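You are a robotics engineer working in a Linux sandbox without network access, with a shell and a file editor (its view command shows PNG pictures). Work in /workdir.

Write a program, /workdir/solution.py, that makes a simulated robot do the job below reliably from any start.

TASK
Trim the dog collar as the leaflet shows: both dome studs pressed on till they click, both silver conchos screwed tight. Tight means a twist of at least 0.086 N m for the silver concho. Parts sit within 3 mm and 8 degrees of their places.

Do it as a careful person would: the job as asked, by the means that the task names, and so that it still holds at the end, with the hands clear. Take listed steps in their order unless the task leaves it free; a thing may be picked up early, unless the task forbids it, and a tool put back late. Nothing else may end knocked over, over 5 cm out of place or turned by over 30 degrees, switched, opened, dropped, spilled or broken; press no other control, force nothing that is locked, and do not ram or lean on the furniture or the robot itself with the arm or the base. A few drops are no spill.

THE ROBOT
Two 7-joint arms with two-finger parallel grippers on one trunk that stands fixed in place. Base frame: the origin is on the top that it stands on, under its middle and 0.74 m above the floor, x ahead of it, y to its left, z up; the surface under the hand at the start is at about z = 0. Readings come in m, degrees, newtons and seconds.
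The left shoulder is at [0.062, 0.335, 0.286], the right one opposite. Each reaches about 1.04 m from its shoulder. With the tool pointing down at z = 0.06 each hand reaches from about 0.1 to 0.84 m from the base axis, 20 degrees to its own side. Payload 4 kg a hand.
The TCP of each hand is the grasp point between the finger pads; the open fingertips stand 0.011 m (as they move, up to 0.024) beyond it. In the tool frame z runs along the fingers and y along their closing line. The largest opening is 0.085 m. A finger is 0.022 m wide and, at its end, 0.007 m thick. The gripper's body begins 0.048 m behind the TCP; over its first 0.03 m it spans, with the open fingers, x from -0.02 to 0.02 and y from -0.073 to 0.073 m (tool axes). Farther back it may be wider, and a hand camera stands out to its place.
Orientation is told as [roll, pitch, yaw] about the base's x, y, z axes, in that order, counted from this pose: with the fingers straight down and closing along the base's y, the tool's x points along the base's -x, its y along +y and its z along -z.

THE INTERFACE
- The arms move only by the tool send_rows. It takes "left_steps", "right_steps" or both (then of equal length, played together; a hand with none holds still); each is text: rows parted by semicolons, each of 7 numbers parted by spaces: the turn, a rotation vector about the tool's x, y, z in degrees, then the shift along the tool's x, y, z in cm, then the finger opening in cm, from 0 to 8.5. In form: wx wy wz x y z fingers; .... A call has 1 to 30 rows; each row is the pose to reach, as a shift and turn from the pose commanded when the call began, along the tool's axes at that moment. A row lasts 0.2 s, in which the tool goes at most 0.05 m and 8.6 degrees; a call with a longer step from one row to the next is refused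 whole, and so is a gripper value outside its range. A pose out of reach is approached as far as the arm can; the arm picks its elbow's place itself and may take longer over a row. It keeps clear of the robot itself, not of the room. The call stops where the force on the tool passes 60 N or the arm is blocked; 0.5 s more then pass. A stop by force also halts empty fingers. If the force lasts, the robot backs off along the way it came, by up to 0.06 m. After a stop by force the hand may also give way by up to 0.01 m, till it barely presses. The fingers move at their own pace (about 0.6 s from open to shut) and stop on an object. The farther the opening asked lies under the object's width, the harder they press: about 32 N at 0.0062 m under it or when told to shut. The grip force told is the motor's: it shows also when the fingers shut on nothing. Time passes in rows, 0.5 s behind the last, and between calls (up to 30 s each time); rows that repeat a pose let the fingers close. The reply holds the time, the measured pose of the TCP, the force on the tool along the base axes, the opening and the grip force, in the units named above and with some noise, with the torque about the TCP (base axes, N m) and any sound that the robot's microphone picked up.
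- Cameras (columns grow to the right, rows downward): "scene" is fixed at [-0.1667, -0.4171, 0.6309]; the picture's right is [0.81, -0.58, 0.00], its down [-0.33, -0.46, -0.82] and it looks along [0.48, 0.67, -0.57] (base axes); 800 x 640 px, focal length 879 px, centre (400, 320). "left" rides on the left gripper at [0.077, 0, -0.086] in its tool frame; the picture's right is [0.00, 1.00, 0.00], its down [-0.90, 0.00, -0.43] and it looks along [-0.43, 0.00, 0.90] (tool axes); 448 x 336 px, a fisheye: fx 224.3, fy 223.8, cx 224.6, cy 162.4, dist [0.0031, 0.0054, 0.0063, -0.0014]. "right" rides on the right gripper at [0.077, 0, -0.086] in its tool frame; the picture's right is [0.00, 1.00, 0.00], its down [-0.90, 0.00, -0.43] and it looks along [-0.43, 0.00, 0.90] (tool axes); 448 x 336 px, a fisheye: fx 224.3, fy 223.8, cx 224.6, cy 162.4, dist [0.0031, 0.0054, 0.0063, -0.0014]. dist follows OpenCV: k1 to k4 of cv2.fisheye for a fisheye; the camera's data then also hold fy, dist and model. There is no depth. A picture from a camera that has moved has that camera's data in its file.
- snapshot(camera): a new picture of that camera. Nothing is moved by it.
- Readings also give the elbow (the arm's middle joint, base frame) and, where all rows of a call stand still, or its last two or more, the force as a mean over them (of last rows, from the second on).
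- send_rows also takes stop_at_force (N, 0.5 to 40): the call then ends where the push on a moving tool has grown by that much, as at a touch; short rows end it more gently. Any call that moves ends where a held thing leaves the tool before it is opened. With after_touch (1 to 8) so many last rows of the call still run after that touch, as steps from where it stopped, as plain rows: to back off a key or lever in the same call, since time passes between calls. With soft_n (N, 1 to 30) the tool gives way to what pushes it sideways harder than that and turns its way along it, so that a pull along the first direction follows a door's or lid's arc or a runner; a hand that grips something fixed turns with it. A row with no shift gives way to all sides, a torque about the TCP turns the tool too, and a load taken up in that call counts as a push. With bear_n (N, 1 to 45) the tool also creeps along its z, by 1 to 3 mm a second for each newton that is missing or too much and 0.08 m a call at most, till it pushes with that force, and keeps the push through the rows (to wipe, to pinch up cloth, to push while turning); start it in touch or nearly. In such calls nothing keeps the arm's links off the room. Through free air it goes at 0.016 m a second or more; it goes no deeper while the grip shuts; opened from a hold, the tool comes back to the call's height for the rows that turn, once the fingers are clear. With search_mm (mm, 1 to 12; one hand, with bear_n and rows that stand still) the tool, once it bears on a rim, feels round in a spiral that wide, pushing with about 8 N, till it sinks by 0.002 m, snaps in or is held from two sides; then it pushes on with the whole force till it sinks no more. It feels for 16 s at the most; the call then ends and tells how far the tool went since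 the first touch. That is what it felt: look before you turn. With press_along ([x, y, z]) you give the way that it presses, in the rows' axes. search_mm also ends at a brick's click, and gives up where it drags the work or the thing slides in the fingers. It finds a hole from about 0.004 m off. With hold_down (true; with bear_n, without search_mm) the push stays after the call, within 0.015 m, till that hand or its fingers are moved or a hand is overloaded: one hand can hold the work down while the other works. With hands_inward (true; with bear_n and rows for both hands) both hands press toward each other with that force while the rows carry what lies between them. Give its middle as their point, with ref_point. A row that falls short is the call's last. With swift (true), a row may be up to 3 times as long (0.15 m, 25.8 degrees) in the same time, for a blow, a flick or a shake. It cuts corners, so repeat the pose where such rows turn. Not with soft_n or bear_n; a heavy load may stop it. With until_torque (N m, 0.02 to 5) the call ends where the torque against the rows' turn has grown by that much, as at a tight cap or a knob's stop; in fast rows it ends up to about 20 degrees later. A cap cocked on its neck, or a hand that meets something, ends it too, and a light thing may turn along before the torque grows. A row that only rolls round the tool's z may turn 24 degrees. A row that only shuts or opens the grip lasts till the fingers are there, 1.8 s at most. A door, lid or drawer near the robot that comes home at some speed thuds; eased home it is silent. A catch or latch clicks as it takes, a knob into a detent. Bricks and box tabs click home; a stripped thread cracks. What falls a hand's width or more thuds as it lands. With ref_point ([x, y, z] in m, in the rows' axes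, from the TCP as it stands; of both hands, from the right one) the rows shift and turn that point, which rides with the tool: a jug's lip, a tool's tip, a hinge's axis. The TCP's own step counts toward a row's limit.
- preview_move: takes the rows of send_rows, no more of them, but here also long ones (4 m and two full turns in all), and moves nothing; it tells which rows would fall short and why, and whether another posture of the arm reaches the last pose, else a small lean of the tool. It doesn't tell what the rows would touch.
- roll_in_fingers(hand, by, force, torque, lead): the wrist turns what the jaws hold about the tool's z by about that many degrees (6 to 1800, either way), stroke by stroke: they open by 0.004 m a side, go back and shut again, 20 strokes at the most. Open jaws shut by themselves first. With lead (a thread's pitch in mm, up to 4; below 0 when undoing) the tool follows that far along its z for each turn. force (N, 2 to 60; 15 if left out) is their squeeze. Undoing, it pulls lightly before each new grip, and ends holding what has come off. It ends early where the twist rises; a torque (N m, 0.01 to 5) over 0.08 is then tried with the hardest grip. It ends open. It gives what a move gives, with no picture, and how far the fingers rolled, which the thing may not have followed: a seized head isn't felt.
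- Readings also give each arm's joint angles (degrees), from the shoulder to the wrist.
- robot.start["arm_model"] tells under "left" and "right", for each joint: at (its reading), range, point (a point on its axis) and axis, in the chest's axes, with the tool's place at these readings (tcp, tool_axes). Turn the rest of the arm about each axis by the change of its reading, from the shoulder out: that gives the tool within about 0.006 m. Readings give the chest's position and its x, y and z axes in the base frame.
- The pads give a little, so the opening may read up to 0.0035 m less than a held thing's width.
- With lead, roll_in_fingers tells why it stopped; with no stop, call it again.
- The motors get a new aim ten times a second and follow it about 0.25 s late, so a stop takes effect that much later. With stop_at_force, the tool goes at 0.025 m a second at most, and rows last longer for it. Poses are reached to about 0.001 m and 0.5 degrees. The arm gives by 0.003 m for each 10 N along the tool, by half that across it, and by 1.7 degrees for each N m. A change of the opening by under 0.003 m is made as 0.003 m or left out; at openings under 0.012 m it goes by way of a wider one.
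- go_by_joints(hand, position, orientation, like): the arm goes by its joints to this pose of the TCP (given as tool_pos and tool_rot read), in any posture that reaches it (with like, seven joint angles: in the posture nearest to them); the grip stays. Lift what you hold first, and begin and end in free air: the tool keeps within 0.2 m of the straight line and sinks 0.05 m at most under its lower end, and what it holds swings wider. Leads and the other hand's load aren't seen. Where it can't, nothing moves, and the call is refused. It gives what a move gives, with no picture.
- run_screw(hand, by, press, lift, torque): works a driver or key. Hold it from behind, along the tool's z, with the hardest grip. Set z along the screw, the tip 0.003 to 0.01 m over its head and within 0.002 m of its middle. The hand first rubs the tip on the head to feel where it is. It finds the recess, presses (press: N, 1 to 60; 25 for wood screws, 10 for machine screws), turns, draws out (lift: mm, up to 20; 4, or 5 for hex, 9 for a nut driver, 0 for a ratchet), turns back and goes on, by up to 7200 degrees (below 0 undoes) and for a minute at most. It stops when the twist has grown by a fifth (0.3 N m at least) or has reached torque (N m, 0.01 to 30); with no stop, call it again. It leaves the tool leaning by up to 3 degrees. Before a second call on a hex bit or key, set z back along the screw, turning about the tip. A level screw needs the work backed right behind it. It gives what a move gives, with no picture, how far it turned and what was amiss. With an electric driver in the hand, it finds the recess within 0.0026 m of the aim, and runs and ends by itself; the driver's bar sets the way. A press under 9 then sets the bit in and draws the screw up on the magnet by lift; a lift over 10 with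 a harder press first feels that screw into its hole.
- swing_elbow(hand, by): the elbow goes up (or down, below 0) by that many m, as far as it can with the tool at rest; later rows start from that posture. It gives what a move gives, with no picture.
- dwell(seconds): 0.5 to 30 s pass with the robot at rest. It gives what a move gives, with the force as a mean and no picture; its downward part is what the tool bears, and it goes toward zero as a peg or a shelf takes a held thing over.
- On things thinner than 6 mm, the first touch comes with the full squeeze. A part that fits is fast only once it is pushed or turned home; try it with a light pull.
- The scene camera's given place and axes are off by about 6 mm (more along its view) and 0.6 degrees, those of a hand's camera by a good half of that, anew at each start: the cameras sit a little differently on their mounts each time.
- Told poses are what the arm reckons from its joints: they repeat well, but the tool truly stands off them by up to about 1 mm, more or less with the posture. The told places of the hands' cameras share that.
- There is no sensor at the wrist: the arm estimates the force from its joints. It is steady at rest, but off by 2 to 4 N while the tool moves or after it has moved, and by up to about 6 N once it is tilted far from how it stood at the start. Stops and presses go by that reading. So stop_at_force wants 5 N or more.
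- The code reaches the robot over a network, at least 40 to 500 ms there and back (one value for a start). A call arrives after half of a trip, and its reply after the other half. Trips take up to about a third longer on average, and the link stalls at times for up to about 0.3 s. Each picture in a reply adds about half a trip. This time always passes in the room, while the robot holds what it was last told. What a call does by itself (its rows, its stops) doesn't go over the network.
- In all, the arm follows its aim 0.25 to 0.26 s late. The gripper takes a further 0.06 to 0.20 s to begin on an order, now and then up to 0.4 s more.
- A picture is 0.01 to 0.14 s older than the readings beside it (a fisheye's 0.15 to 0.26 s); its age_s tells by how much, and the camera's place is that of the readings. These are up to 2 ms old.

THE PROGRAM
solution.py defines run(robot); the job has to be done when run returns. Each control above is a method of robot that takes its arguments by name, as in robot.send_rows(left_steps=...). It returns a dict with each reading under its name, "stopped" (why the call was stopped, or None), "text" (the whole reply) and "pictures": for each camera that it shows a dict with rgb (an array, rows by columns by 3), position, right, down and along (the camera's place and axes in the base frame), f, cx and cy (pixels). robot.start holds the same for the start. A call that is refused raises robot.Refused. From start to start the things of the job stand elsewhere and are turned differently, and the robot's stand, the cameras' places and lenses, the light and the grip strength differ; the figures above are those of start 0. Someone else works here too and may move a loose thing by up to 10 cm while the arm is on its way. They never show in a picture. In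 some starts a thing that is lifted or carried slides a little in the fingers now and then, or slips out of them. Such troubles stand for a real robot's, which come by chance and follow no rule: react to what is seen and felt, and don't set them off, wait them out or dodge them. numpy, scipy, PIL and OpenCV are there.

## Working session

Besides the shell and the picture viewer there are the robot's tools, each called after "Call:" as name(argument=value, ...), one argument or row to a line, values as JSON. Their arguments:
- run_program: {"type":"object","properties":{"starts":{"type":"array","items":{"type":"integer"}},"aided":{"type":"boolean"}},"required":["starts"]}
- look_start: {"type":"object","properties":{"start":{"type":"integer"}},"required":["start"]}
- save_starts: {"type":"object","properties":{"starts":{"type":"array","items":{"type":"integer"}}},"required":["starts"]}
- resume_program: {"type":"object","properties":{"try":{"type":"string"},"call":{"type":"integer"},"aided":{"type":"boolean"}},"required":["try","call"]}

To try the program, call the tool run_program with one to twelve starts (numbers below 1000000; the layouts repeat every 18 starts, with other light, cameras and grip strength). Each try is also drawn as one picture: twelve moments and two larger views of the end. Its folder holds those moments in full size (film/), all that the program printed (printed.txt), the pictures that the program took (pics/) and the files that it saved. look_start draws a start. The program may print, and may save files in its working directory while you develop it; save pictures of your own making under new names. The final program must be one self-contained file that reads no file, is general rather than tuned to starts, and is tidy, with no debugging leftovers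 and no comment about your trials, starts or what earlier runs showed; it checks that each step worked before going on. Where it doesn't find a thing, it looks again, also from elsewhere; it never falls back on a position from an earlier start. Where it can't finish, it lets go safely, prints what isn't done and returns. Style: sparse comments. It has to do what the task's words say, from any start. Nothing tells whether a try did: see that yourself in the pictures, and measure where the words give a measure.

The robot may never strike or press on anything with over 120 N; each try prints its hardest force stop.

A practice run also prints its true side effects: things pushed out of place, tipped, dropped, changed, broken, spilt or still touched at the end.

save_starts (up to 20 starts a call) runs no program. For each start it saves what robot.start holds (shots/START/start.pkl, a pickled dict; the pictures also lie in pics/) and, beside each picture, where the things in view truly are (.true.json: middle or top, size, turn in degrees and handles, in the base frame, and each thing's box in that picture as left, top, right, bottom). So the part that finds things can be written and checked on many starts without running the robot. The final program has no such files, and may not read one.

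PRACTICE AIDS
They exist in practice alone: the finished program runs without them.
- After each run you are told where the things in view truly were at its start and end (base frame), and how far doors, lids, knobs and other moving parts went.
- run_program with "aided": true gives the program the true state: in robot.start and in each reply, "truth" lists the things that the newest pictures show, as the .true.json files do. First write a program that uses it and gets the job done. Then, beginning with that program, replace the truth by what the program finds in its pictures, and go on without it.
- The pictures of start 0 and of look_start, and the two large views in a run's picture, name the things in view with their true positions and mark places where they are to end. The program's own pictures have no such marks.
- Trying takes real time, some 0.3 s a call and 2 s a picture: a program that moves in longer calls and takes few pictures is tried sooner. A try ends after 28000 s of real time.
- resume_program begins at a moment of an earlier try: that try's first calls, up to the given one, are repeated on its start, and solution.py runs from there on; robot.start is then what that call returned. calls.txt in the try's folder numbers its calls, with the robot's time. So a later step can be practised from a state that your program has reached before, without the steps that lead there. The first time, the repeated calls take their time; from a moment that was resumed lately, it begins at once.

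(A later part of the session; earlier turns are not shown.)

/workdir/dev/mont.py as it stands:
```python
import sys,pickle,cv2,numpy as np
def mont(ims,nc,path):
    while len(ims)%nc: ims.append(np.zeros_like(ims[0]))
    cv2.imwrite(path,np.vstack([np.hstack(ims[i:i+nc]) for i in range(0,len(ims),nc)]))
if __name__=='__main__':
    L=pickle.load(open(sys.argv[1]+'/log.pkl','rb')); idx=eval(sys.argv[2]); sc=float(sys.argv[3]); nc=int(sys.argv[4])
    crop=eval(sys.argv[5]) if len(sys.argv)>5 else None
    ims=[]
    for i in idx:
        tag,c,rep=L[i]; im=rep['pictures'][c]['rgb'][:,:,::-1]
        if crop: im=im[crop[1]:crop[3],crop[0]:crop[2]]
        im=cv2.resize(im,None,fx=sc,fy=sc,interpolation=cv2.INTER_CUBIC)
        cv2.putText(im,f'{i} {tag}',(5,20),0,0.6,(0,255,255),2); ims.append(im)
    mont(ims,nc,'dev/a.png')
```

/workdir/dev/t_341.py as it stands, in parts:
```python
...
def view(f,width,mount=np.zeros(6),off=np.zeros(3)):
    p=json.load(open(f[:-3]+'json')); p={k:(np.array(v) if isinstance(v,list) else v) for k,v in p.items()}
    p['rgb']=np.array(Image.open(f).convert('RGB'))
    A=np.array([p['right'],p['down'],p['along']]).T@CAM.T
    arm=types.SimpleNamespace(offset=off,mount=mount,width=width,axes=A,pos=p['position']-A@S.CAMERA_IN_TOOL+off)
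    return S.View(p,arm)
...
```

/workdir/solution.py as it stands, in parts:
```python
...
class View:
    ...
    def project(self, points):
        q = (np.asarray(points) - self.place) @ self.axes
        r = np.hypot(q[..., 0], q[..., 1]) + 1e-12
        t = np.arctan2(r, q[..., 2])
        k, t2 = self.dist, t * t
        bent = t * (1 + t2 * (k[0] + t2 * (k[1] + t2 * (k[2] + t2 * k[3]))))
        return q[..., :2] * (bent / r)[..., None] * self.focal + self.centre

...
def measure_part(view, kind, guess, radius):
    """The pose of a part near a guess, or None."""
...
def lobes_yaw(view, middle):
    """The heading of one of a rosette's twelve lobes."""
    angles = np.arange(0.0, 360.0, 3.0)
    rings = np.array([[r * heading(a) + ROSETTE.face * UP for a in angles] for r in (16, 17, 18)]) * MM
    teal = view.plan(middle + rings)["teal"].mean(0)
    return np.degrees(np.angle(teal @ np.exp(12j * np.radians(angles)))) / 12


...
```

Call:
run_program(
  starts=[348,349,350,351,352,353,355,359,360,364,415,430],
  aided=false,
)

```text
start 348: the program ran to its end; ended at 768 s after 411 calls; force stops 0; side effects: none; picture: runs/053_start348/film.png
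truly, at the start (base frame, m): dog collar middle [0.258, 0.116, 0.006], turned 100.0 degrees; brass plate middle [0.405, 0.077, 0.018], turned -90.0 degrees; leather rosette middle [0.405, 0.272, 0.019], turned -90.0 degrees; leather rosette middle [0.405, -0.056, 0.019], turned -90.0 degrees; silver concho middle [0.405, 0.207, 0.022], turned 90.0 degrees; dome stud middle [0.405, 0.154, 0.022], turned 90.0 degrees; silver concho middle [0.405, -0.118, 0.022], turned 90.0 degrees; dome stud middle [0.405, 0.0, 0.022], turned 90.0 degrees; collar leaflet middle [0.589, 0.017, 0.133], turned -98.0 degrees; peg board middle [0.405, 0.08, 0.01], turned -90.0 degrees; maul head middle [0.42, -0.295, 0.031], turned -90.0 degrees; leather ring middle [0.33, -0.24, 0.006], turned -90.0 degrees; leather ring middle [0.26, -0.24, 0.006], turned -90.0 degrees; leather ring middle [0.33, -0.31, 0.006], turned -90.0 degrees; leather ring middle [0.26, -0.31, 0.006], turned -90.0 degrees
truly, at the end (base frame, m): dog collar middle [0.258, 0.122, 0.006], turned 100.0 degrees; brass plate middle [0.258, 0.125, 0.006], turned 100.0 degrees; leather rosette middle [0.245, 0.201, 0.006], turned -80.0 degrees; leather rosette middle [0.271, 0.05, 0.006], turned -80.0 degrees; silver concho middle [0.245, 0.2, 0.014], turned -172.0 degrees; dome stud middle [0.253, 0.152, 0.013], turned 99.0 degrees; silver concho middle [0.27, 0.05, 0.014], turned -166.0 degrees; dome stud middle [0.262, 0.099, 0.013], turned 99.0 degrees; peg board middle [0.405, 0.08, 0.01], turned -90.0 degrees; collar leaflet middle [0.589, 0.017, 0.133], turned -98.0 degrees; leather ring middle [0.26, -0.24, 0.006], turned -90.0 degrees; leather ring middle [0.33, -0.24, 0.006], turned -90.0 degrees; leather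 ring middle [0.26, -0.31, 0.006], turned -90.0 degrees; maul head middle [0.42, -0.295, 0.031], turned -90.0 degrees; leather ring middle [0.33, -0.31, 0.006], turned -90.0 degrees
The collar is trimmed.

start 349: the program ran to its end; ended at 800 s after 398 calls; force stops 0; side effects: none; picture: runs/053_start349/film.png
truly, at the start (base frame, m): dog collar middle [0.238, 0.106, 0.006], turned 98.0 degrees; brass plate middle [0.347, 0.17, 0.018], turned -93.0 degrees; leather rosette middle [0.357, 0.365, 0.019], turned -93.0 degrees; leather rosette middle [0.341, 0.037, 0.019], turned -93.0 degrees; silver concho middle [0.354, 0.3, 0.022], turned 87.0 degrees; dome stud middle [0.351, 0.247, 0.022], turned 87.0 degrees; silver concho middle [0.338, -0.025, 0.022], turned 87.0 degrees; dome stud middle [0.343, 0.093, 0.022], turned 87.0 degrees; collar leaflet middle [0.594, -0.013, 0.133], turned -89.0 degrees; peg board middle [0.347, 0.172, 0.01], turned -93.0 degrees; leather ring middle [0.33, -0.24, 0.006], turned -90.0 degrees; leather ring middle [0.26, -0.24, 0.006], turned -90.0 degrees; maul head middle [0.42, -0.295, 0.031], turned -90.0 degrees
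truly, at the end (base frame, m): dog collar middle [0.238, 0.109, 0.006], turned 98.0 degrees; brass plate middle [0.237, 0.113, 0.006], turned 98.0 degrees; leather rosette middle [0.227, 0.188, 0.006], turned -82.0 degrees; leather rosette middle [0.248, 0.037, 0.006], turned -82.0 degrees; silver concho middle [0.227, 0.187, 0.014], turned -169.0 degrees; dome stud middle [0.233, 0.139, 0.013], turned 98.0 degrees; silver concho middle [0.248, 0.037, 0.014], turned -174.0 degrees; dome stud middle [0.241, 0.085, 0.013], turned 98.0 degrees; peg board middle [0.347, 0.172, 0.01], turned -93.0 degrees; leather ring middle [0.26, -0.24, 0.006], turned -90.0 degrees; leather ring middle [0.33, -0.24, 0.006], turned -90.0 degrees; collar leaflet middle [0.594, -0.013, 0.133], turned -89.0 degrees; leather ring middle [0.26, -0.31, 0.006], turned -90.0 degrees; leather ring middle [0.33, -0.31, 0.006], turned -90.0 degrees; maul head middle [0.42, -0.295, 0.031], turned -90.0 degrees
The collar is trimmed.

start 350: the program ran to its end; ended at 790 s after 412 calls; force stops 0; side effects: none; picture: runs/053_start350/film.png
truly, at the start (base frame, m): dog collar middle [0.22, 0.062, 0.006], turned 124.0 degrees; brass plate middle [0.405, 0.077, 0.018], turned -90.0 degrees; leather rosette middle [0.405, 0.272, 0.019], turned -90.0 degrees; leather rosette middle [0.405, -0.056, 0.019], turned -90.0 degrees; silver concho middle [0.405, 0.207, 0.022], turned 90.0 degrees; dome stud middle [0.405, 0.154, 0.022], turned 90.0 degrees; silver concho middle [0.405, -0.118, 0.022], turned 90.0 degrees; dome stud middle [0.405, 0.0, 0.022], turned 90.0 degrees; collar leaflet middle [0.562, 0.159, 0.133], turned -89.0 degrees; maul head middle [0.42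, -0.295, 0.031], turned -90.0 degrees; leather ring middle [0.33, -0.24, 0.006], turned -90.0 degrees; peg board middle [0.405, 0.08, 0.01], turned -90.0 degrees; leather ring middle [0.26, -0.24, 0.006], turned -90.0 degrees; leather ring middle [0.33, -0.31, 0.006], turned -90.0 degrees; leather ring middle [0.26, -0.31, 0.006], turned -90.0 degrees; maul leaflet middle [0.619, -0.45, 0.133], turned -90.0 degrees
truly, at the end (base frame, m): dog collar middle [0.227, 0.065, 0.006], turned 120.0 degrees; brass plate middle [0.226, 0.069, 0.006], turned 120.0 degrees; leather rosette middle [0.188, 0.134, 0.006], turned -60.0 degrees; leather rosette middle [0.263, 0.002, 0.006], turned -58.0 degrees; silver concho middle [0.188, 0.134, 0.014], turned -149.0 degrees; dome stud middle [0.212, 0.092, 0.013], turned 120.0 degrees; silver concho middle [0.263, 0.002, 0.014], turned -151.0 degrees; dome stud middle [0.239, 0.045, 0.013], turned 119.0 degrees; peg board middle [0.406, 0.08, 0.01], turned -90.0 degrees; leather ring middle [0.26, -0.24, 0.006], turned -90.0 degrees; leather ring middle [0.33, -0.24, 0.006], turned -90.0 degrees; collar leaflet middle [0.562, 0.159, 0.133], turned -89.0 degrees; leather ring middle [0.33, -0.31, 0.006], turned -90.0 degrees; maul head middle [0.42, -0.295, 0.031], turned -90.0 degrees
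The collar is trimmed.

start 351: the program ran to its end; ended at 848 s after 407 calls; force stops 0; side effects: none; picture: runs/053_start351/film.png
truly, at the start (base frame, m): dog collar middle [0.191, 0.037, 0.006], turned -112.0 degrees; brass plate middle [0.376, 0.077, 0.018], turned -92.0 degrees; leather rosette middle [0.382, 0.272, 0.019], turned -92.0 degrees; leather rosette middle [0.372, -0.056, 0.019], turned -92.0 degrees; silver concho middle [0.38, 0.207, 0.022], turned 88.0 degrees; dome stud middle [0.379, 0.154, 0.022], turned 88.0 degrees; silver concho middle [0.371, -0.118, 0.022], turned 88.0 degrees; dome stud middle [0.374, 0.0, 0.022], turned 88.0 degrees; collar leaflet middle [0.571, 0.018, 0.133], turned -90.0 degrees; peg board middle [0.376, 0.08, 0.01], turned -92.0 degrees; leather ring middle [0.33, -0.24, 0.006], turned -90.0 degrees; leather ring middle [0.26, -0.24, 0.006], turned -90.0 degrees; maul head middle [0.42, -0.295, 0.031], turned -90.0 degrees; leather ring middle [0.33, -0.31, 0.006], turned -90.0 degrees; leather ring middle [0.26, -0.31, 0.006], turned -90.0 degrees
truly, at the end (base frame, m): dog collar middle [0.199, 0.039, 0.006], turned -114.0 degrees; brass plate middle [0.198, 0.036, 0.006], turned -114.0 degrees; leather rosette middle [0.229, 0.106, 0.006], turned -116.0 degrees; leather rosette middle [0.167, -0.033, 0.006], turned -114.0 degrees; silver concho middle [0.229, 0.106, 0.014], turned 149.0 degrees; dome stud middle [0.209, 0.061, 0.013], turned 66.0 degrees; silver concho middle [0.167, -0.033, 0.014], turned 150.0 degrees; dome stud middle [0.187, 0.012, 0.013], turned 66.0 degrees; peg board middle [0.377, 0.08, 0.01], turned -92.0 degrees; collar leaflet middle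 [0.571, 0.018, 0.133], turned -90.0 degrees; leather ring middle [0.26, -0.24, 0.006], turned -90.0 degrees; leather ring middle [0.33, -0.24, 0.006], turned -90.0 degrees
The collar is trimmed.

start 352: the program ran to its end; ended at 767 s after 409 calls; force stops 0; side effects: none; picture: runs/053_start352/film.png
truly, at the start (base frame, m): dog collar middle [0.237, 0.083, 0.006], turned -73.0 degrees; brass plate middle [0.376, 0.191, 0.018], turned -91.0 degrees; leather rosette middle [0.379, 0.386, 0.019], turned -91.0 degrees; leather rosette middle [0.374, 0.058, 0.019], turned -91.0 degrees; silver concho middle [0.378, 0.321, 0.022], turned 89.0 degrees; dome stud middle [0.377, 0.268, 0.022], turned 89.0 degrees; silver concho middle [0.373, -0.004, 0.022], turned 89.0 degrees; dome stud middle [0.375, 0.114, 0.022], turned 89.0 degrees; peg board middle [0.376, 0.194, 0.01], turned -91.0 degrees; collar leaflet middle [0.559, 0.205, 0.133], turned -92.0 degrees; leather ring middle [0.33, -0.24, 0.006], turned -90.0 degrees; leather ring middle [0.26, -0.24, 0.006], turned -90.0 degrees; maul head middle [0.42, -0.295, 0.031], turned -90.0 degrees
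truly, at the end (base frame, m): dog collar middle [0.237, 0.086, 0.006], turned -75.0 degrees; brass plate middle [0.238, 0.083, 0.006], turned -75.0 degrees; leather rosette middle [0.219, 0.156, 0.006], turned -74.0 degrees; leather rosette middle [0.258, 0.009, 0.006], turned -75.0 degrees; silver concho middle [0.219, 0.156, 0.014], turned -167.0 degrees; dome stud middle [0.231, 0.109, 0.013], turned 105.0 degrees; silver concho middle [0.258, 0.009, 0.014], turned -159.0 degrees; dome stud middle [0.245, 0.057, 0.013], turned 104.0 degrees; peg board middle [0.376, 0.194, 0.01], turned -91.0 degrees; collar leaflet middle [0.559, 0.205, 0.133], turned -92.0 degrees; leather ring middle [0.26, -0.24, 0.006], turned -90.0 degrees
The collar is trimmed.

start 353: the program ran to its end; ended at 1081 s after 589 calls; force stops 0; side effects: none; picture: runs/053_start353/film.png
truly, at the start (base frame, m): dog collar middle [0.289, 0.07, 0.006], turned 79.0 degrees; brass plate middle [0.408, 0.053, 0.018], turned -90.0 degrees; leather rosette middle [0.408, 0.248, 0.019], turned -90.0 degrees; leather rosette middle [0.408, -0.08, 0.019], turned -90.0 degrees; silver concho middle [0.408, 0.183, 0.022], turned 90.0 degrees; dome stud middle [0.408, 0.13, 0.022], turned 90.0 degrees; silver concho middle [0.408, -0.142, 0.022], turned 90.0 degrees; dome stud middle [0.408, -0.024, 0.022], turned 90.0 degrees; collar leaflet middle [0.585, 0.145, 0.133], turned -82.0 degrees; peg board middle [0.408, 0.056, 0.01], turned -90.0 degrees; leather ring middle [0.33, -0.24, 0.006], turned -90.0 degrees; leather ring middle [0.26, -0.24, 0.006], turned -90.0 degrees; maul head middle [0.42, -0.295, 0.031], turned -90.0 degrees; leather ring middle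 [0.33, -0.31, 0.006], turned -90.0 degrees; leather ring middle [0.26, -0.31, 0.006], turned -90.0 degrees
truly, at the end (base frame, m): dog collar middle [0.29, 0.072, 0.006], turned 76.0 degrees; brass plate middle [0.291, 0.076, 0.006], turned 76.0 degrees; leather rosette middle [0.309, 0.15, 0.006], turned -104.0 degrees; leather rosette middle [0.272, 0.002, 0.006], turned -105.0 degrees; silver concho middle [0.309, 0.149, 0.014], turned 167.0 degrees; dome stud middle [0.297, 0.102, 0.013], turned -150.0 degrees; silver concho middle [0.272, 0.002, 0.014], turned 164.0 degrees; dome stud middle [0.284, 0.05, 0.013], turned 76.0 degrees; peg board middle [0.408, 0.056, 0.01], turned -90.0 degrees; leather ring middle [0.26, -0.24, 0.006], turned -90.0 degrees; leather ring middle [0.33, -0.24, 0.006], turned -90.0 degrees; collar leaflet middle [0.585, 0.145, 0.133], turned -82.0 degrees; leather ring middle [0.26, -0.31, 0.006], turned -90.0 degrees; leather ring middle [0.33, -0.31, 0.006], turned -90.0 degrees; maul head middle [0.42, -0.295, 0.031], turned -90.0 degrees
Looking again: the right arm fell short (stopped in row 4 (right hand): the held thing left the tool; the commanded pose is now the measured one)
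Looking again: the right arm fell short (stopped in row 12 (right hand): the held thing left the tool; the commanded pose is now the measured one)
The collar is trimmed.

start 355: the program ran to its end; ended at 808 s after 449 calls; force stops 0; side effects: none; picture: runs/053_start355/film.png
truly, at the start (base frame, m): dog collar middle [0.293, 0.111, 0.006], turned 82.0 degrees; brass plate middle [0.412, 0.088, 0.018], turned -88.0 degrees; leather rosette middle [0.406, 0.283, 0.019], turned -88.0 degrees; leather rosette middle [0.416, -0.045, 0.019], turned -88.0 degrees; silver concho middle [0.408, 0.218, 0.022], turned 92.0 degrees; dome stud middle [0.41, 0.165, 0.022], turned 92.0 degrees; silver concho middle [0.418, -0.107, 0.022], turned 92.0 degrees; dome stud middle [0.415, 0.011, 0.022], turned 92.0 degrees; peg board middle [0.412, 0.09, 0.01], turned -88.0 degrees; collar leaflet middle [0.584, 0.081, 0.133], turned -91.0 degrees; leather ring middle [0.33, -0.24, 0.006], turned -90.0 degrees; leather ring middle [0.26, -0.24, 0.006], turned -90.0 degrees; maul head middle [0.42, -0.295, 0.031], turned -90.0 degrees; leather ring middle [0.33, -0.31, 0.006], turned -90.0 degrees; leather ring middle [0.26, -0.31, 0.006], turned -90.0 degrees
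truly, at the end (base frame, m): dog collar middle [0.299, 0.118, 0.006], turned 76.0 degrees; brass plate middle [0.3, 0.121, 0.006], turned 76.0 degrees; leather rosette middle [0.318, 0.196, 0.006], turned -103.0 degrees; leather rosette middle [0.281, 0.048, 0.006], turned -104.0 degrees; silver concho middle [0.319, 0.195, 0.014], turned 178.0 degrees; dome stud middle [0.306, 0.148, 0.013], turned 75.0 degrees; silver concho middle [0.281, 0.048, 0.014], turned 170.0 degrees; dome stud middle [0.293, 0.095, 0.013], turned 75.0 degrees; peg board middle [0.413, 0.09, 0.01], turned -88.0 degrees; collar leaflet middle [0.584, 0.081, 0.133], turned -91.0 degrees; leather ring middle [0.33, -0.24, 0.006], turned -90.0 degrees; maul head middle [0.42, -0.295, 0.031], turned -90.0 degrees
Looking again: the collar is not as it was
The collar is trimmed.

start 359: the program ran to its end; ended at 784 s after 423 calls; force stops 0; side effects: none; picture: runs/053_start359/film.png
truly, at the start (base frame, m): dog collar middle [0.247, 0.101, 0.006], turned -106.0 degrees; brass plate middle [0.383, 0.031, 0.018], turned -92.0 degrees; leather rosette middle [0.39, 0.226, 0.019], turned -92.0 degrees; leather rosette middle [0.378, -0.102, 0.019], turned -92.0 degrees; silver concho middle [0.387, 0.161, 0.022], turned 88.0 degrees; dome stud middle [0.386, 0.108, 0.022], turned 88.0 degrees; silver concho middle [0.376, -0.164, 0.022], turned 88.0 degrees; dome stud middle [0.38, -0.046, 0.022], turned 88.0 degrees; peg board middle [0.383, 0.034, 0.01], turned -92.0 degrees; collar leaflet middle [0.578, 0.029, 0.133], turned -86.0 degrees; leather ring middle [0.33, -0.24, 0.006], turned -90.0 degrees; leather ring middle [0.26, -0.24, 0.006], turned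 -90.0 degrees; maul head middle [0.42, -0.295, 0.031], turned -90.0 degrees; leather ring middle [0.33, -0.31, 0.006], turned -90.0 degrees; leather ring middle [0.26, -0.31, 0.006], turned -90.0 degrees
truly, at the end (base frame, m): dog collar middle [0.252, 0.103, 0.006], turned -106.0 degrees; brass plate middle [0.251, 0.1, 0.006], turned -105.0 degrees; leather rosette middle [0.272, 0.173, 0.006], turned -107.0 degrees; leather rosette middle [0.231, 0.026, 0.006], turned -106.0 degrees; silver concho middle [0.271, 0.173, 0.014], turned 160.0 degrees; dome stud middle [0.258, 0.126, 0.013], turned 74.0 degrees; silver concho middle [0.23, 0.027, 0.014], turned 162.0 degrees; dome stud middle [0.244, 0.074, 0.013], turned 74.0 degrees; peg board middle [0.383, 0.034, 0.01], turned -92.0 degrees; collar leaflet middle [0.578, 0.029, 0.133], turned -86.0 degrees
The collar is trimmed.

start 360: the program ran to its end; ended at 774 s after 420 calls; force stops 0; side effects: none; picture: runs/053_start360/film.png
truly, at the start (base frame, m): dog collar middle [0.193, 0.177, 0.006], turned 99.0 degrees; brass plate middle [0.385, 0.069, 0.018], turned -91.0 degrees; leather rosette middle [0.388, 0.264, 0.019], turned -91.0 degrees; leather rosette middle [0.383, -0.064, 0.019], turned -91.0 degrees; silver concho middle [0.387, 0.199, 0.022], turned 89.0 degrees; dome stud middle [0.386, 0.146, 0.022], turned 89.0 degrees; silver concho middle [0.382, -0.126, 0.022], turned 89.0 degrees; dome stud middle [0.383, -0.008, 0.022], turned 89.0 degrees; peg board middle [0.385, 0.071, 0.01], turned -91.0 degrees; collar leaflet middle [0.571, 0.16, 0.133], turned -90.0 degrees; leather ring middle [0.33, -0.24, 0.006], turned -90.0 degrees; leather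 ring middle [0.26, -0.24, 0.006], turned -90.0 degrees; maul head middle [0.42, -0.295, 0.031], turned -90.0 degrees; leather ring middle [0.33, -0.31, 0.006], turned -90.0 degrees; leather ring middle [0.26, -0.31, 0.006], turned -90.0 degrees
truly, at the end (base frame, m): dog collar middle [0.197, 0.181, 0.006], turned 95.0 degrees; brass plate middle [0.197, 0.184, 0.006], turned 94.0 degrees; leather rosette middle [0.191, 0.259, 0.006], turned -90.0 degrees; leather rosette middle [0.203, 0.108, 0.006], turned -89.0 degrees; silver concho middle [0.19, 0.26, 0.014], turned -163.0 degrees; dome stud middle [0.194, 0.211, 0.013], turned 94.0 degrees; silver concho middle [0.202, 0.108, 0.014], turned -179.0 degrees; dome stud middle [0.198, 0.157, 0.013], turned 94.0 degrees; peg board middle [0.385, 0.071, 0.01], turned -91.0 degrees; collar leaflet middle [0.571, 0.16, 0.133], turned -90.0 degrees; leather ring middle [0.26, -0.24, 0.006], turned -90.0 degrees; leather ring middle [0.33, -0.24, 0.006], turned -90.0 degrees
The collar is trimmed.

start 364: the program ran to its end; ended at 905 s after 418 calls; force stops 0; side effects: none; picture: runs/053_start364/film.png
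truly, at the start (base frame, m): dog collar middle [0.221, 0.136, 0.006], turned 104.0 degrees; brass plate middle [0.405, 0.048, 0.018], turned -87.0 degrees; leather rosette middle [0.393, 0.242, 0.019], turned -87.0 degrees; leather rosette middle [0.413, -0.085, 0.019], turned -87.0 degrees; silver concho middle [0.397, 0.177, 0.022], turned 93.0 degrees; dome stud middle [0.4, 0.124, 0.022], turned 93.0 degrees; silver concho middle [0.417, -0.147, 0.022], turned 93.0 degrees; dome stud middle [0.41, -0.029, 0.022], turned 93.0 degrees; collar leaflet middle [0.602, 0.026, 0.133], turned -98.0 degrees; peg board middle [0.405, 0.05, 0.01], turned -87.0 degrees; maul head middle [0.42, -0.295, 0.031], turned -90.0 degrees; leather ring middle [0.33, -0.24, 0.006], turned -90.0 degrees; leather ring middle [0.26, -0.24, 0.006], turned -90.0 degrees; leather ring middle [0.33, -0.31, 0.006], turned -90.0 degrees; leather ring middle [0.26, -0.31, 0.006], turned -90.0 degrees
truly, at the end (base frame, m): dog collar middle [0.221, 0.142, 0.006], turned 104.0 degrees; brass plate middle [0.22, 0.146, 0.006], turned 104.0 degrees; leather rosette middle [0.202, 0.22, 0.006], turned -76.0 degrees; leather rosette middle [0.239, 0.072, 0.006], turned -76.0 degrees; silver concho middle [0.202, 0.219, 0.014], turned -171.0 degrees; dome stud middle [0.214, 0.172, 0.013], turned 104.0 degrees; silver concho middle [0.239, 0.072, 0.014], turned -167.0 degrees; dome stud middle [0.227, 0.119, 0.013], turned 103.0 degrees; peg board middle [0.405, 0.05, 0.01], turned -87.0 degrees; leather ring middle [0.26, -0.24, 0.006], turned -90.0 degrees; collar leaflet middle [0.602, 0.026, 0.133], turned -98.0 degrees; leather ring middle [0.33, -0.24, 0.006], turned -90.0 degrees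; leather ring middle [0.26, -0.31, 0.006], turned -90.0 degrees; leather ring middle [0.33, -0.31, 0.006], turned -90.0 degrees; maul head middle [0.42, -0.295, 0.031], turned -90.0 degrees
The collar is trimmed.

start 415: the program ran to its end; ended at 794 s after 423 calls; force stops 0; side effects: none; picture: runs/053_start415/film.png
truly, at the start (base frame, m): dog collar middle [0.181, 0.339, 0.006], turned 90.0 degrees; brass plate middle [0.257, 0.29, 0.018], turned -90.0 degrees; leather rosette middle [0.258, 0.485, 0.019], turned -90.0 degrees; leather rosette middle [0.256, 0.157, 0.019], turned -90.0 degrees; silver concho middle [0.257, 0.42, 0.022], turned 90.0 degrees; dome stud middle [0.257, 0.367, 0.022], turned 90.0 degrees; silver concho middle [0.256, 0.095, 0.022], turned 90.0 degrees; dome stud middle [0.257, 0.213, 0.022], turned 90.0 degrees; collar leaflet middle [0.422, 0.262, 0.133], turned -84.0 degrees; maul head middle [0.27, -0.095, 0.031], turned -90.0 degrees; leather ring middle [0.18, -0.04, 0.006], turned -90.0 degrees; maul leaflet middle [0.469, -0.25, 0.133], turned -90.0 degrees; leather ring middle [0.18, -0.11, 0.006], turned -90.0 degrees; peg board middle [0.257, 0.293, 0.01], turned -90.0 degrees; leather ring middle [0.11, -0.04, 0.006], turned -90.0 degrees; leather ring middle [0.11, -0.11, 0.006], turned -90.0 degrees
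truly, at the end (base frame, m): dog collar middle [0.197, 0.214, 0.006], turned 90.0 degrees; brass plate middle [0.197, 0.218, 0.006], turned 89.0 degrees; leather rosette middle [0.198, 0.293, 0.006], turned -90.0 degrees; leather rosette middle [0.197, 0.142, 0.006], turned -90.0 degrees; silver concho middle [0.198, 0.294, 0.014], turned -174.0 degrees; dome stud middle [0.197, 0.245, 0.013], turned 75.0 degrees; silver concho middle [0.196, 0.142, 0.014], turned -178.0 degrees; dome stud middle [0.197, 0.191, 0.013], turned 89.0 degrees; peg board middle [0.259, 0.292, 0.01], turned -90.0 degrees; leather ring middle [0.18, -0.04, 0.006], turned -90.0 degrees; collar leaflet middle [0.422, 0.262, 0.133], turned -84.0 degrees; leather ring middle [0.11, -0.04, 0.006], turned -90.0 degrees; maul head middle [0.27, -0.095, 0.031], turned -90.0 degrees; leather ring middle [0.18, -0.11, 0.006], turned -90.0 degrees; leather ring middle [0.11, -0.11, 0.006], turned -90.0 degrees
The collar is trimmed.

start 430: the program ran to its end; ended at 848 s after 427 calls; force stops 0; side effects: none; picture: runs/053_start430/film.png
truly, at the start (base frame, m): dog collar middle [0.205, 0.396, 0.006], turned -82.0 degrees; brass plate middle [0.352, 0.265, 0.018], turned -87.0 degrees; leather rosette middle [0.34, 0.46, 0.019], turned -87.0 degrees; leather rosette middle [0.359, 0.133, 0.019], turned -87.0 degrees; silver concho middle [0.344, 0.395, 0.022], turned 93.0 degrees; dome stud middle [0.347, 0.342, 0.022], turned 93.0 degrees; silver concho middle [0.363, 0.071, 0.022], turned 93.0 degrees; dome stud middle [0.356, 0.188, 0.022], turned 93.0 degrees; collar leaflet middle [0.521, 0.204, 0.133], turned -88.0 degrees; maul head middle [0.32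, -0.095, 0.031], turned -90.0 degrees; leather ring middle [0.23, -0.04, 0.006], turned -90.0 degrees; peg board middle [0.351, 0.268, 0.01], turned -87.0 degrees; leather ring middle [0.23, -0.11, 0.006], turned -90.0 degrees; leather ring middle [0.16, -0.04, 0.006], turned -90.0 degrees; leather ring middle [0.16, -0.11, 0.006], turned -90.0 degrees; maul leaflet middle [0.519, -0.25, 0.133], turned -90.0 degrees
truly, at the end (base frame, m): dog collar middle [0.226, 0.268, 0.006], turned -83.0 degrees; brass plate middle [0.226, 0.265, 0.006], turned -83.0 degrees; leather rosette middle [0.218, 0.34, 0.006], turned -86.0 degrees; leather rosette middle [0.235, 0.189, 0.006], turned -53.0 degrees; silver concho middle [0.218, 0.34, 0.014], turned -169.0 degrees; dome stud middle [0.223, 0.292, 0.013], turned 96.0 degrees; silver concho middle [0.235, 0.189, 0.014], turned -172.0 degrees; dome stud middle [0.23, 0.238, 0.013], turned 96.0 degrees; peg board middle [0.351, 0.268, 0.01], turned -87.0 degrees; collar leaflet middle [0.521, 0.204, 0.133], turned -88.0 degrees; leather ring middle [0.23, -0.04, 0.006], turned -90.0 degrees; leather ring middle [0.16, -0.04, 0.006], turned -90.0 degrees
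The collar is trimmed.
```

```bash
cd /workdir && cat > dev/t_430.py <<'EOF'
import sys,glob,json; sys.path.insert(0,'/workdir/dev'); sys.argv=['x','053_start430']
from t_341 import view
import solution as S, numpy as np, cv2
from scipy.spatial.transform import Rotation
F=sorted(glob.glob('/workdir/runs/053_start430/pics/*_right.png'),key=lambda f:int(f.split('/')[-1].split('_')[0]))[1:]
for i,f in enumerate(F):
    v=view(f,0.06); e=Rotation.from_matrix(v.tool_axes*[-1,1,-1]).as_euler('xyz',True)
    if i>=20: print(i,f.split('/')[-1],v.tool_pos.round(3),e.round(0))
EOF
python3 dev/t_430.py; ls runs/053_start430/film
```

```text
20 116_right.png [0.239 0.16  0.092] [  0.   0. -82.]
21 128_right.png [0.231 0.213 0.092] [  0.   0. -81.]
22 130_right.png [0.351 0.265 0.092] [ -0.  -0. -87.]
23 133_right.png [0.347 0.34  0.065] [  0.   6. -87.]
24 144_right.png [0.219 0.287 0.058] [ -0.   6. -82.]
25 159_right.png [0.231 0.213 0.092] [ -0.   0. -82.]
26 171_right.png [0.246 0.112 0.093] [  0.  -0. -81.]
27 173_right.png [0.364 0.055 0.093] [  0.  -0. -87.]
28 176_right.png [0.359 0.133 0.066] [ -0.   0. -87.]
29 187_right.png [0.235 0.189 0.055] [  0.  -0. -82.]
30 200_right.png [0.246 0.112 0.092] [ -0.  -0. -82.]
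31 202_right.png [0.246 0.112 0.092] [ -0.  -0. -82.]
32 213_right.png [0.247 0.113 0.092] [ -0.  -0. -82.]
33 220_right.png [0.223 0.263 0.092] [ -0.   0. -82.]
34 222_right.png [0.345 0.365 0.091] [ -0.  12. -86.]
35 225_right.png [0.34  0.449 0.066] [ -0.  26. -87.]
36 238_right.png [0.214 0.33  0.058] [  0.  26. -82.]
37 249_right.png [0.224 0.263 0.092] [ -0.   0. -82.]
38 251_right.png [0.224 0.263 0.092] [ -0.   0. -82.]
39 257_right.png [0.247 0.112 0.092] [ -0.  -0. -82.]
40 260_right.png [ 0.368 -0.006  0.092] [ -0.  -0. -87.]
41 263_right.png [0.363 0.071 0.066] [ -0.  -0. -87.]
42 275_right.png [0.235 0.188 0.05 ] [  0.   0. -81.]
43 287_right.png [0.247 0.112 0.092] [ -0.   0. -81.]
44 371_right.png [0.225 0.262 0.092] [  0.  -0. -81.]
45 373_right.png [0.349 0.315 0.092] [ -0.   2. -87.]
46 376_right.png [0.344 0.389 0.066] [  0.  14. -87.]
47 387_right.png [0.218 0.335 0.05 ] [ -0.  14. -84.]
48 399_right.png [0.227 0.264 0.093] [  0.  -0. -83.]
00_0s.png
01_41s.png
02_67s.png
03_104s.png
04_151s.png
05_209s.png
06_262s.png
07_363s.png
08_500s.png
09_651s.png
10_726s.png
11_848s.png
```

View /workdir/runs/053_start430/film.png

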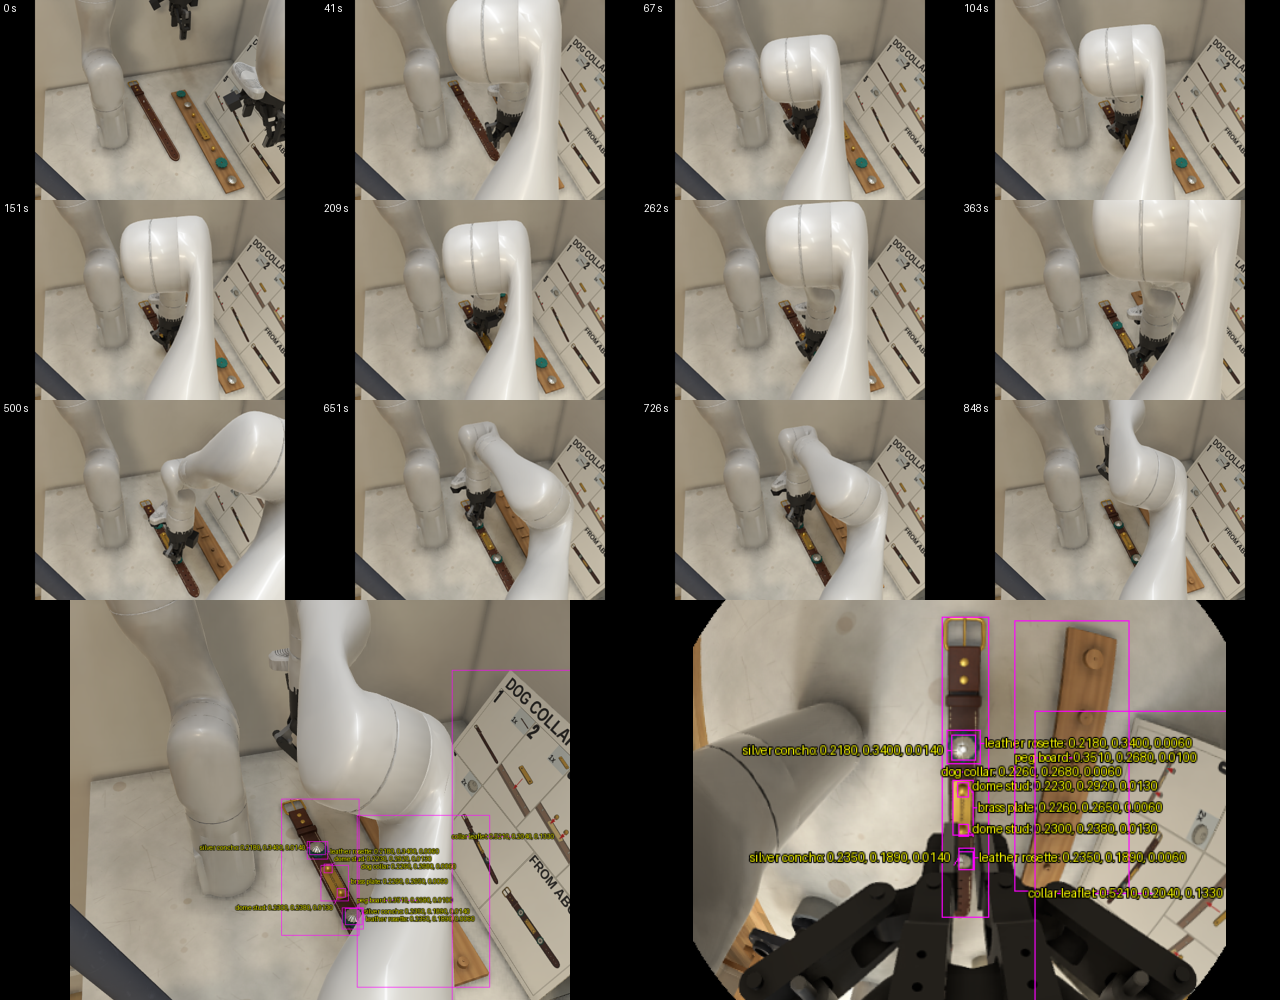

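```bash
cd /workdir && cat > dev/t_430b.py <<'EOF'
import sys,glob,json; sys.path.insert(0,'/workdir/dev'); sys.argv=['x','053_start430']
from t_341 import view
from mont import mont
import solution as S, numpy as np, cv2
ims=[]
for n,p,yaw in (('173',(.359,.133,.017),-87),('187',(.235,.189,.03),-82),('202',(.235,.189,.0045),-82),('213',(.235,.189,.0045),-82),('257',(.235,.189,.0045),-82),('399',(.235,.189,.0045),-83)):
    f=f'/workdir/runs/053_start430/pics/{n}_right.png'; v=view(f,0.06)
    pose=S.measure_part(v,S.ROSETTE,np.r_[p,yaw],0.012)
    q=pose[:3] if pose is not None else np.array(p)
    if n!='187': print(n,q.round(4),'skew',round((S.lobes_yaw(v,q)-yaw+15)%30-15,1))
    u=v.project(q).astype(int); im=cv2.imread(f)
    im=cv2.resize(im[max(u[1]-40,0):u[1]+40,u[0]-40:u[0]+40],(400,400),interpolation=cv2.INTER_CUBIC)
    cv2.putText(im,n,(3,20),0,0.7,(0,255,255),2); ims.append(im)
mont(ims,3,'/workdir/dev/a.png')
EOF
python3 dev/t_430b.py
```

```text
173 [0.3619 0.1341 0.017 ] skew -0.0
202 [0.2381 0.1904 0.0045] skew -12.0
213 [0.2385 0.1905 0.0045] skew 0.2
257 [0.2384 0.1901 0.0045] skew 0.2
399 [0.235  0.189  0.0045] skew -9.8
```

View /workdir/dev/a.png

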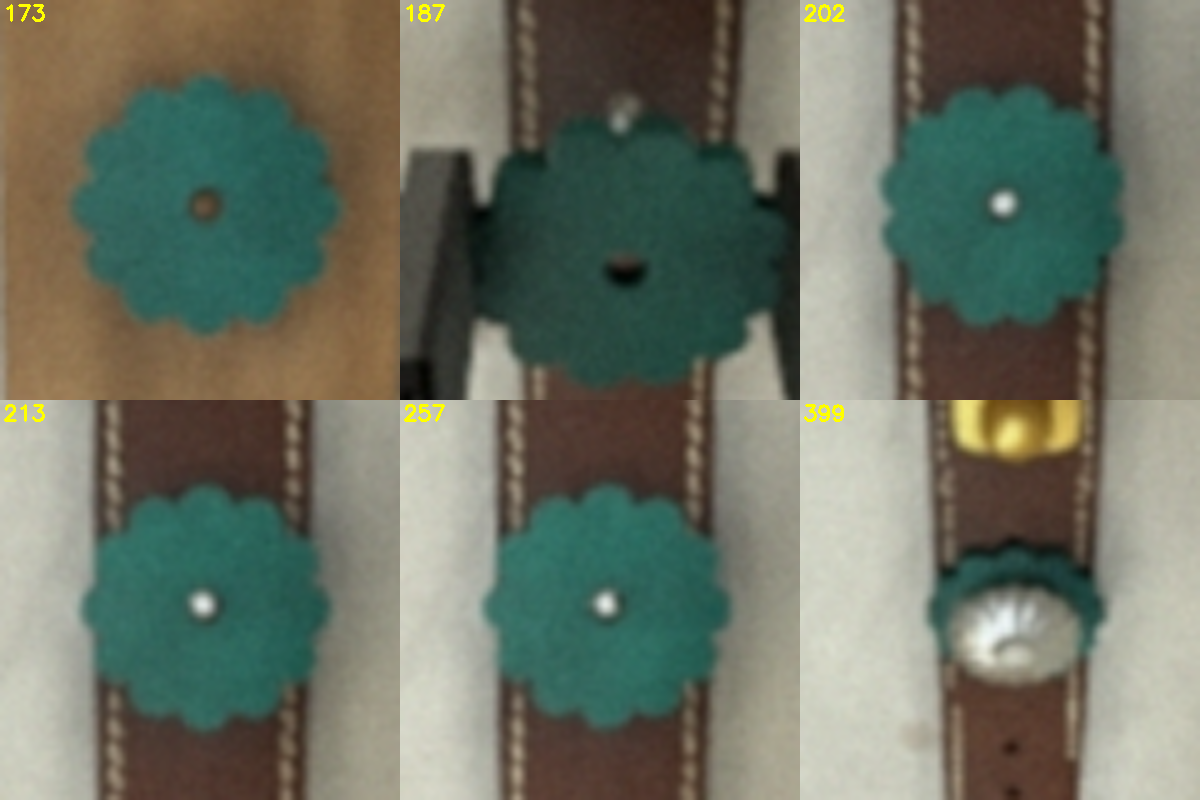

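```bash
cd /workdir && md5sum solution.py runs/053_start430/solution.py && grep -c "Looking again" runs/053_start*/printed.txt
```

```text
6fc0c8370e53946232e956bef7005ac6  solution.py
6fc0c8370e53946232e956bef7005ac6  runs/053_start430/solution.py
runs/053_start348/printed.txt:0
runs/053_start349/printed.txt:0
runs/053_start350/printed.txt:0
runs/053_start351/printed.txt:0
runs/053_start352/printed.txt:0
runs/053_start353/printed.txt:2
runs/053_start355/printed.txt:1
runs/053_start359/printed.txt:0
runs/053_start360/printed.txt:0
runs/053_start364/printed.txt:0
runs/053_start415/printed.txt:0
runs/053_start430/printed.txt:0
```

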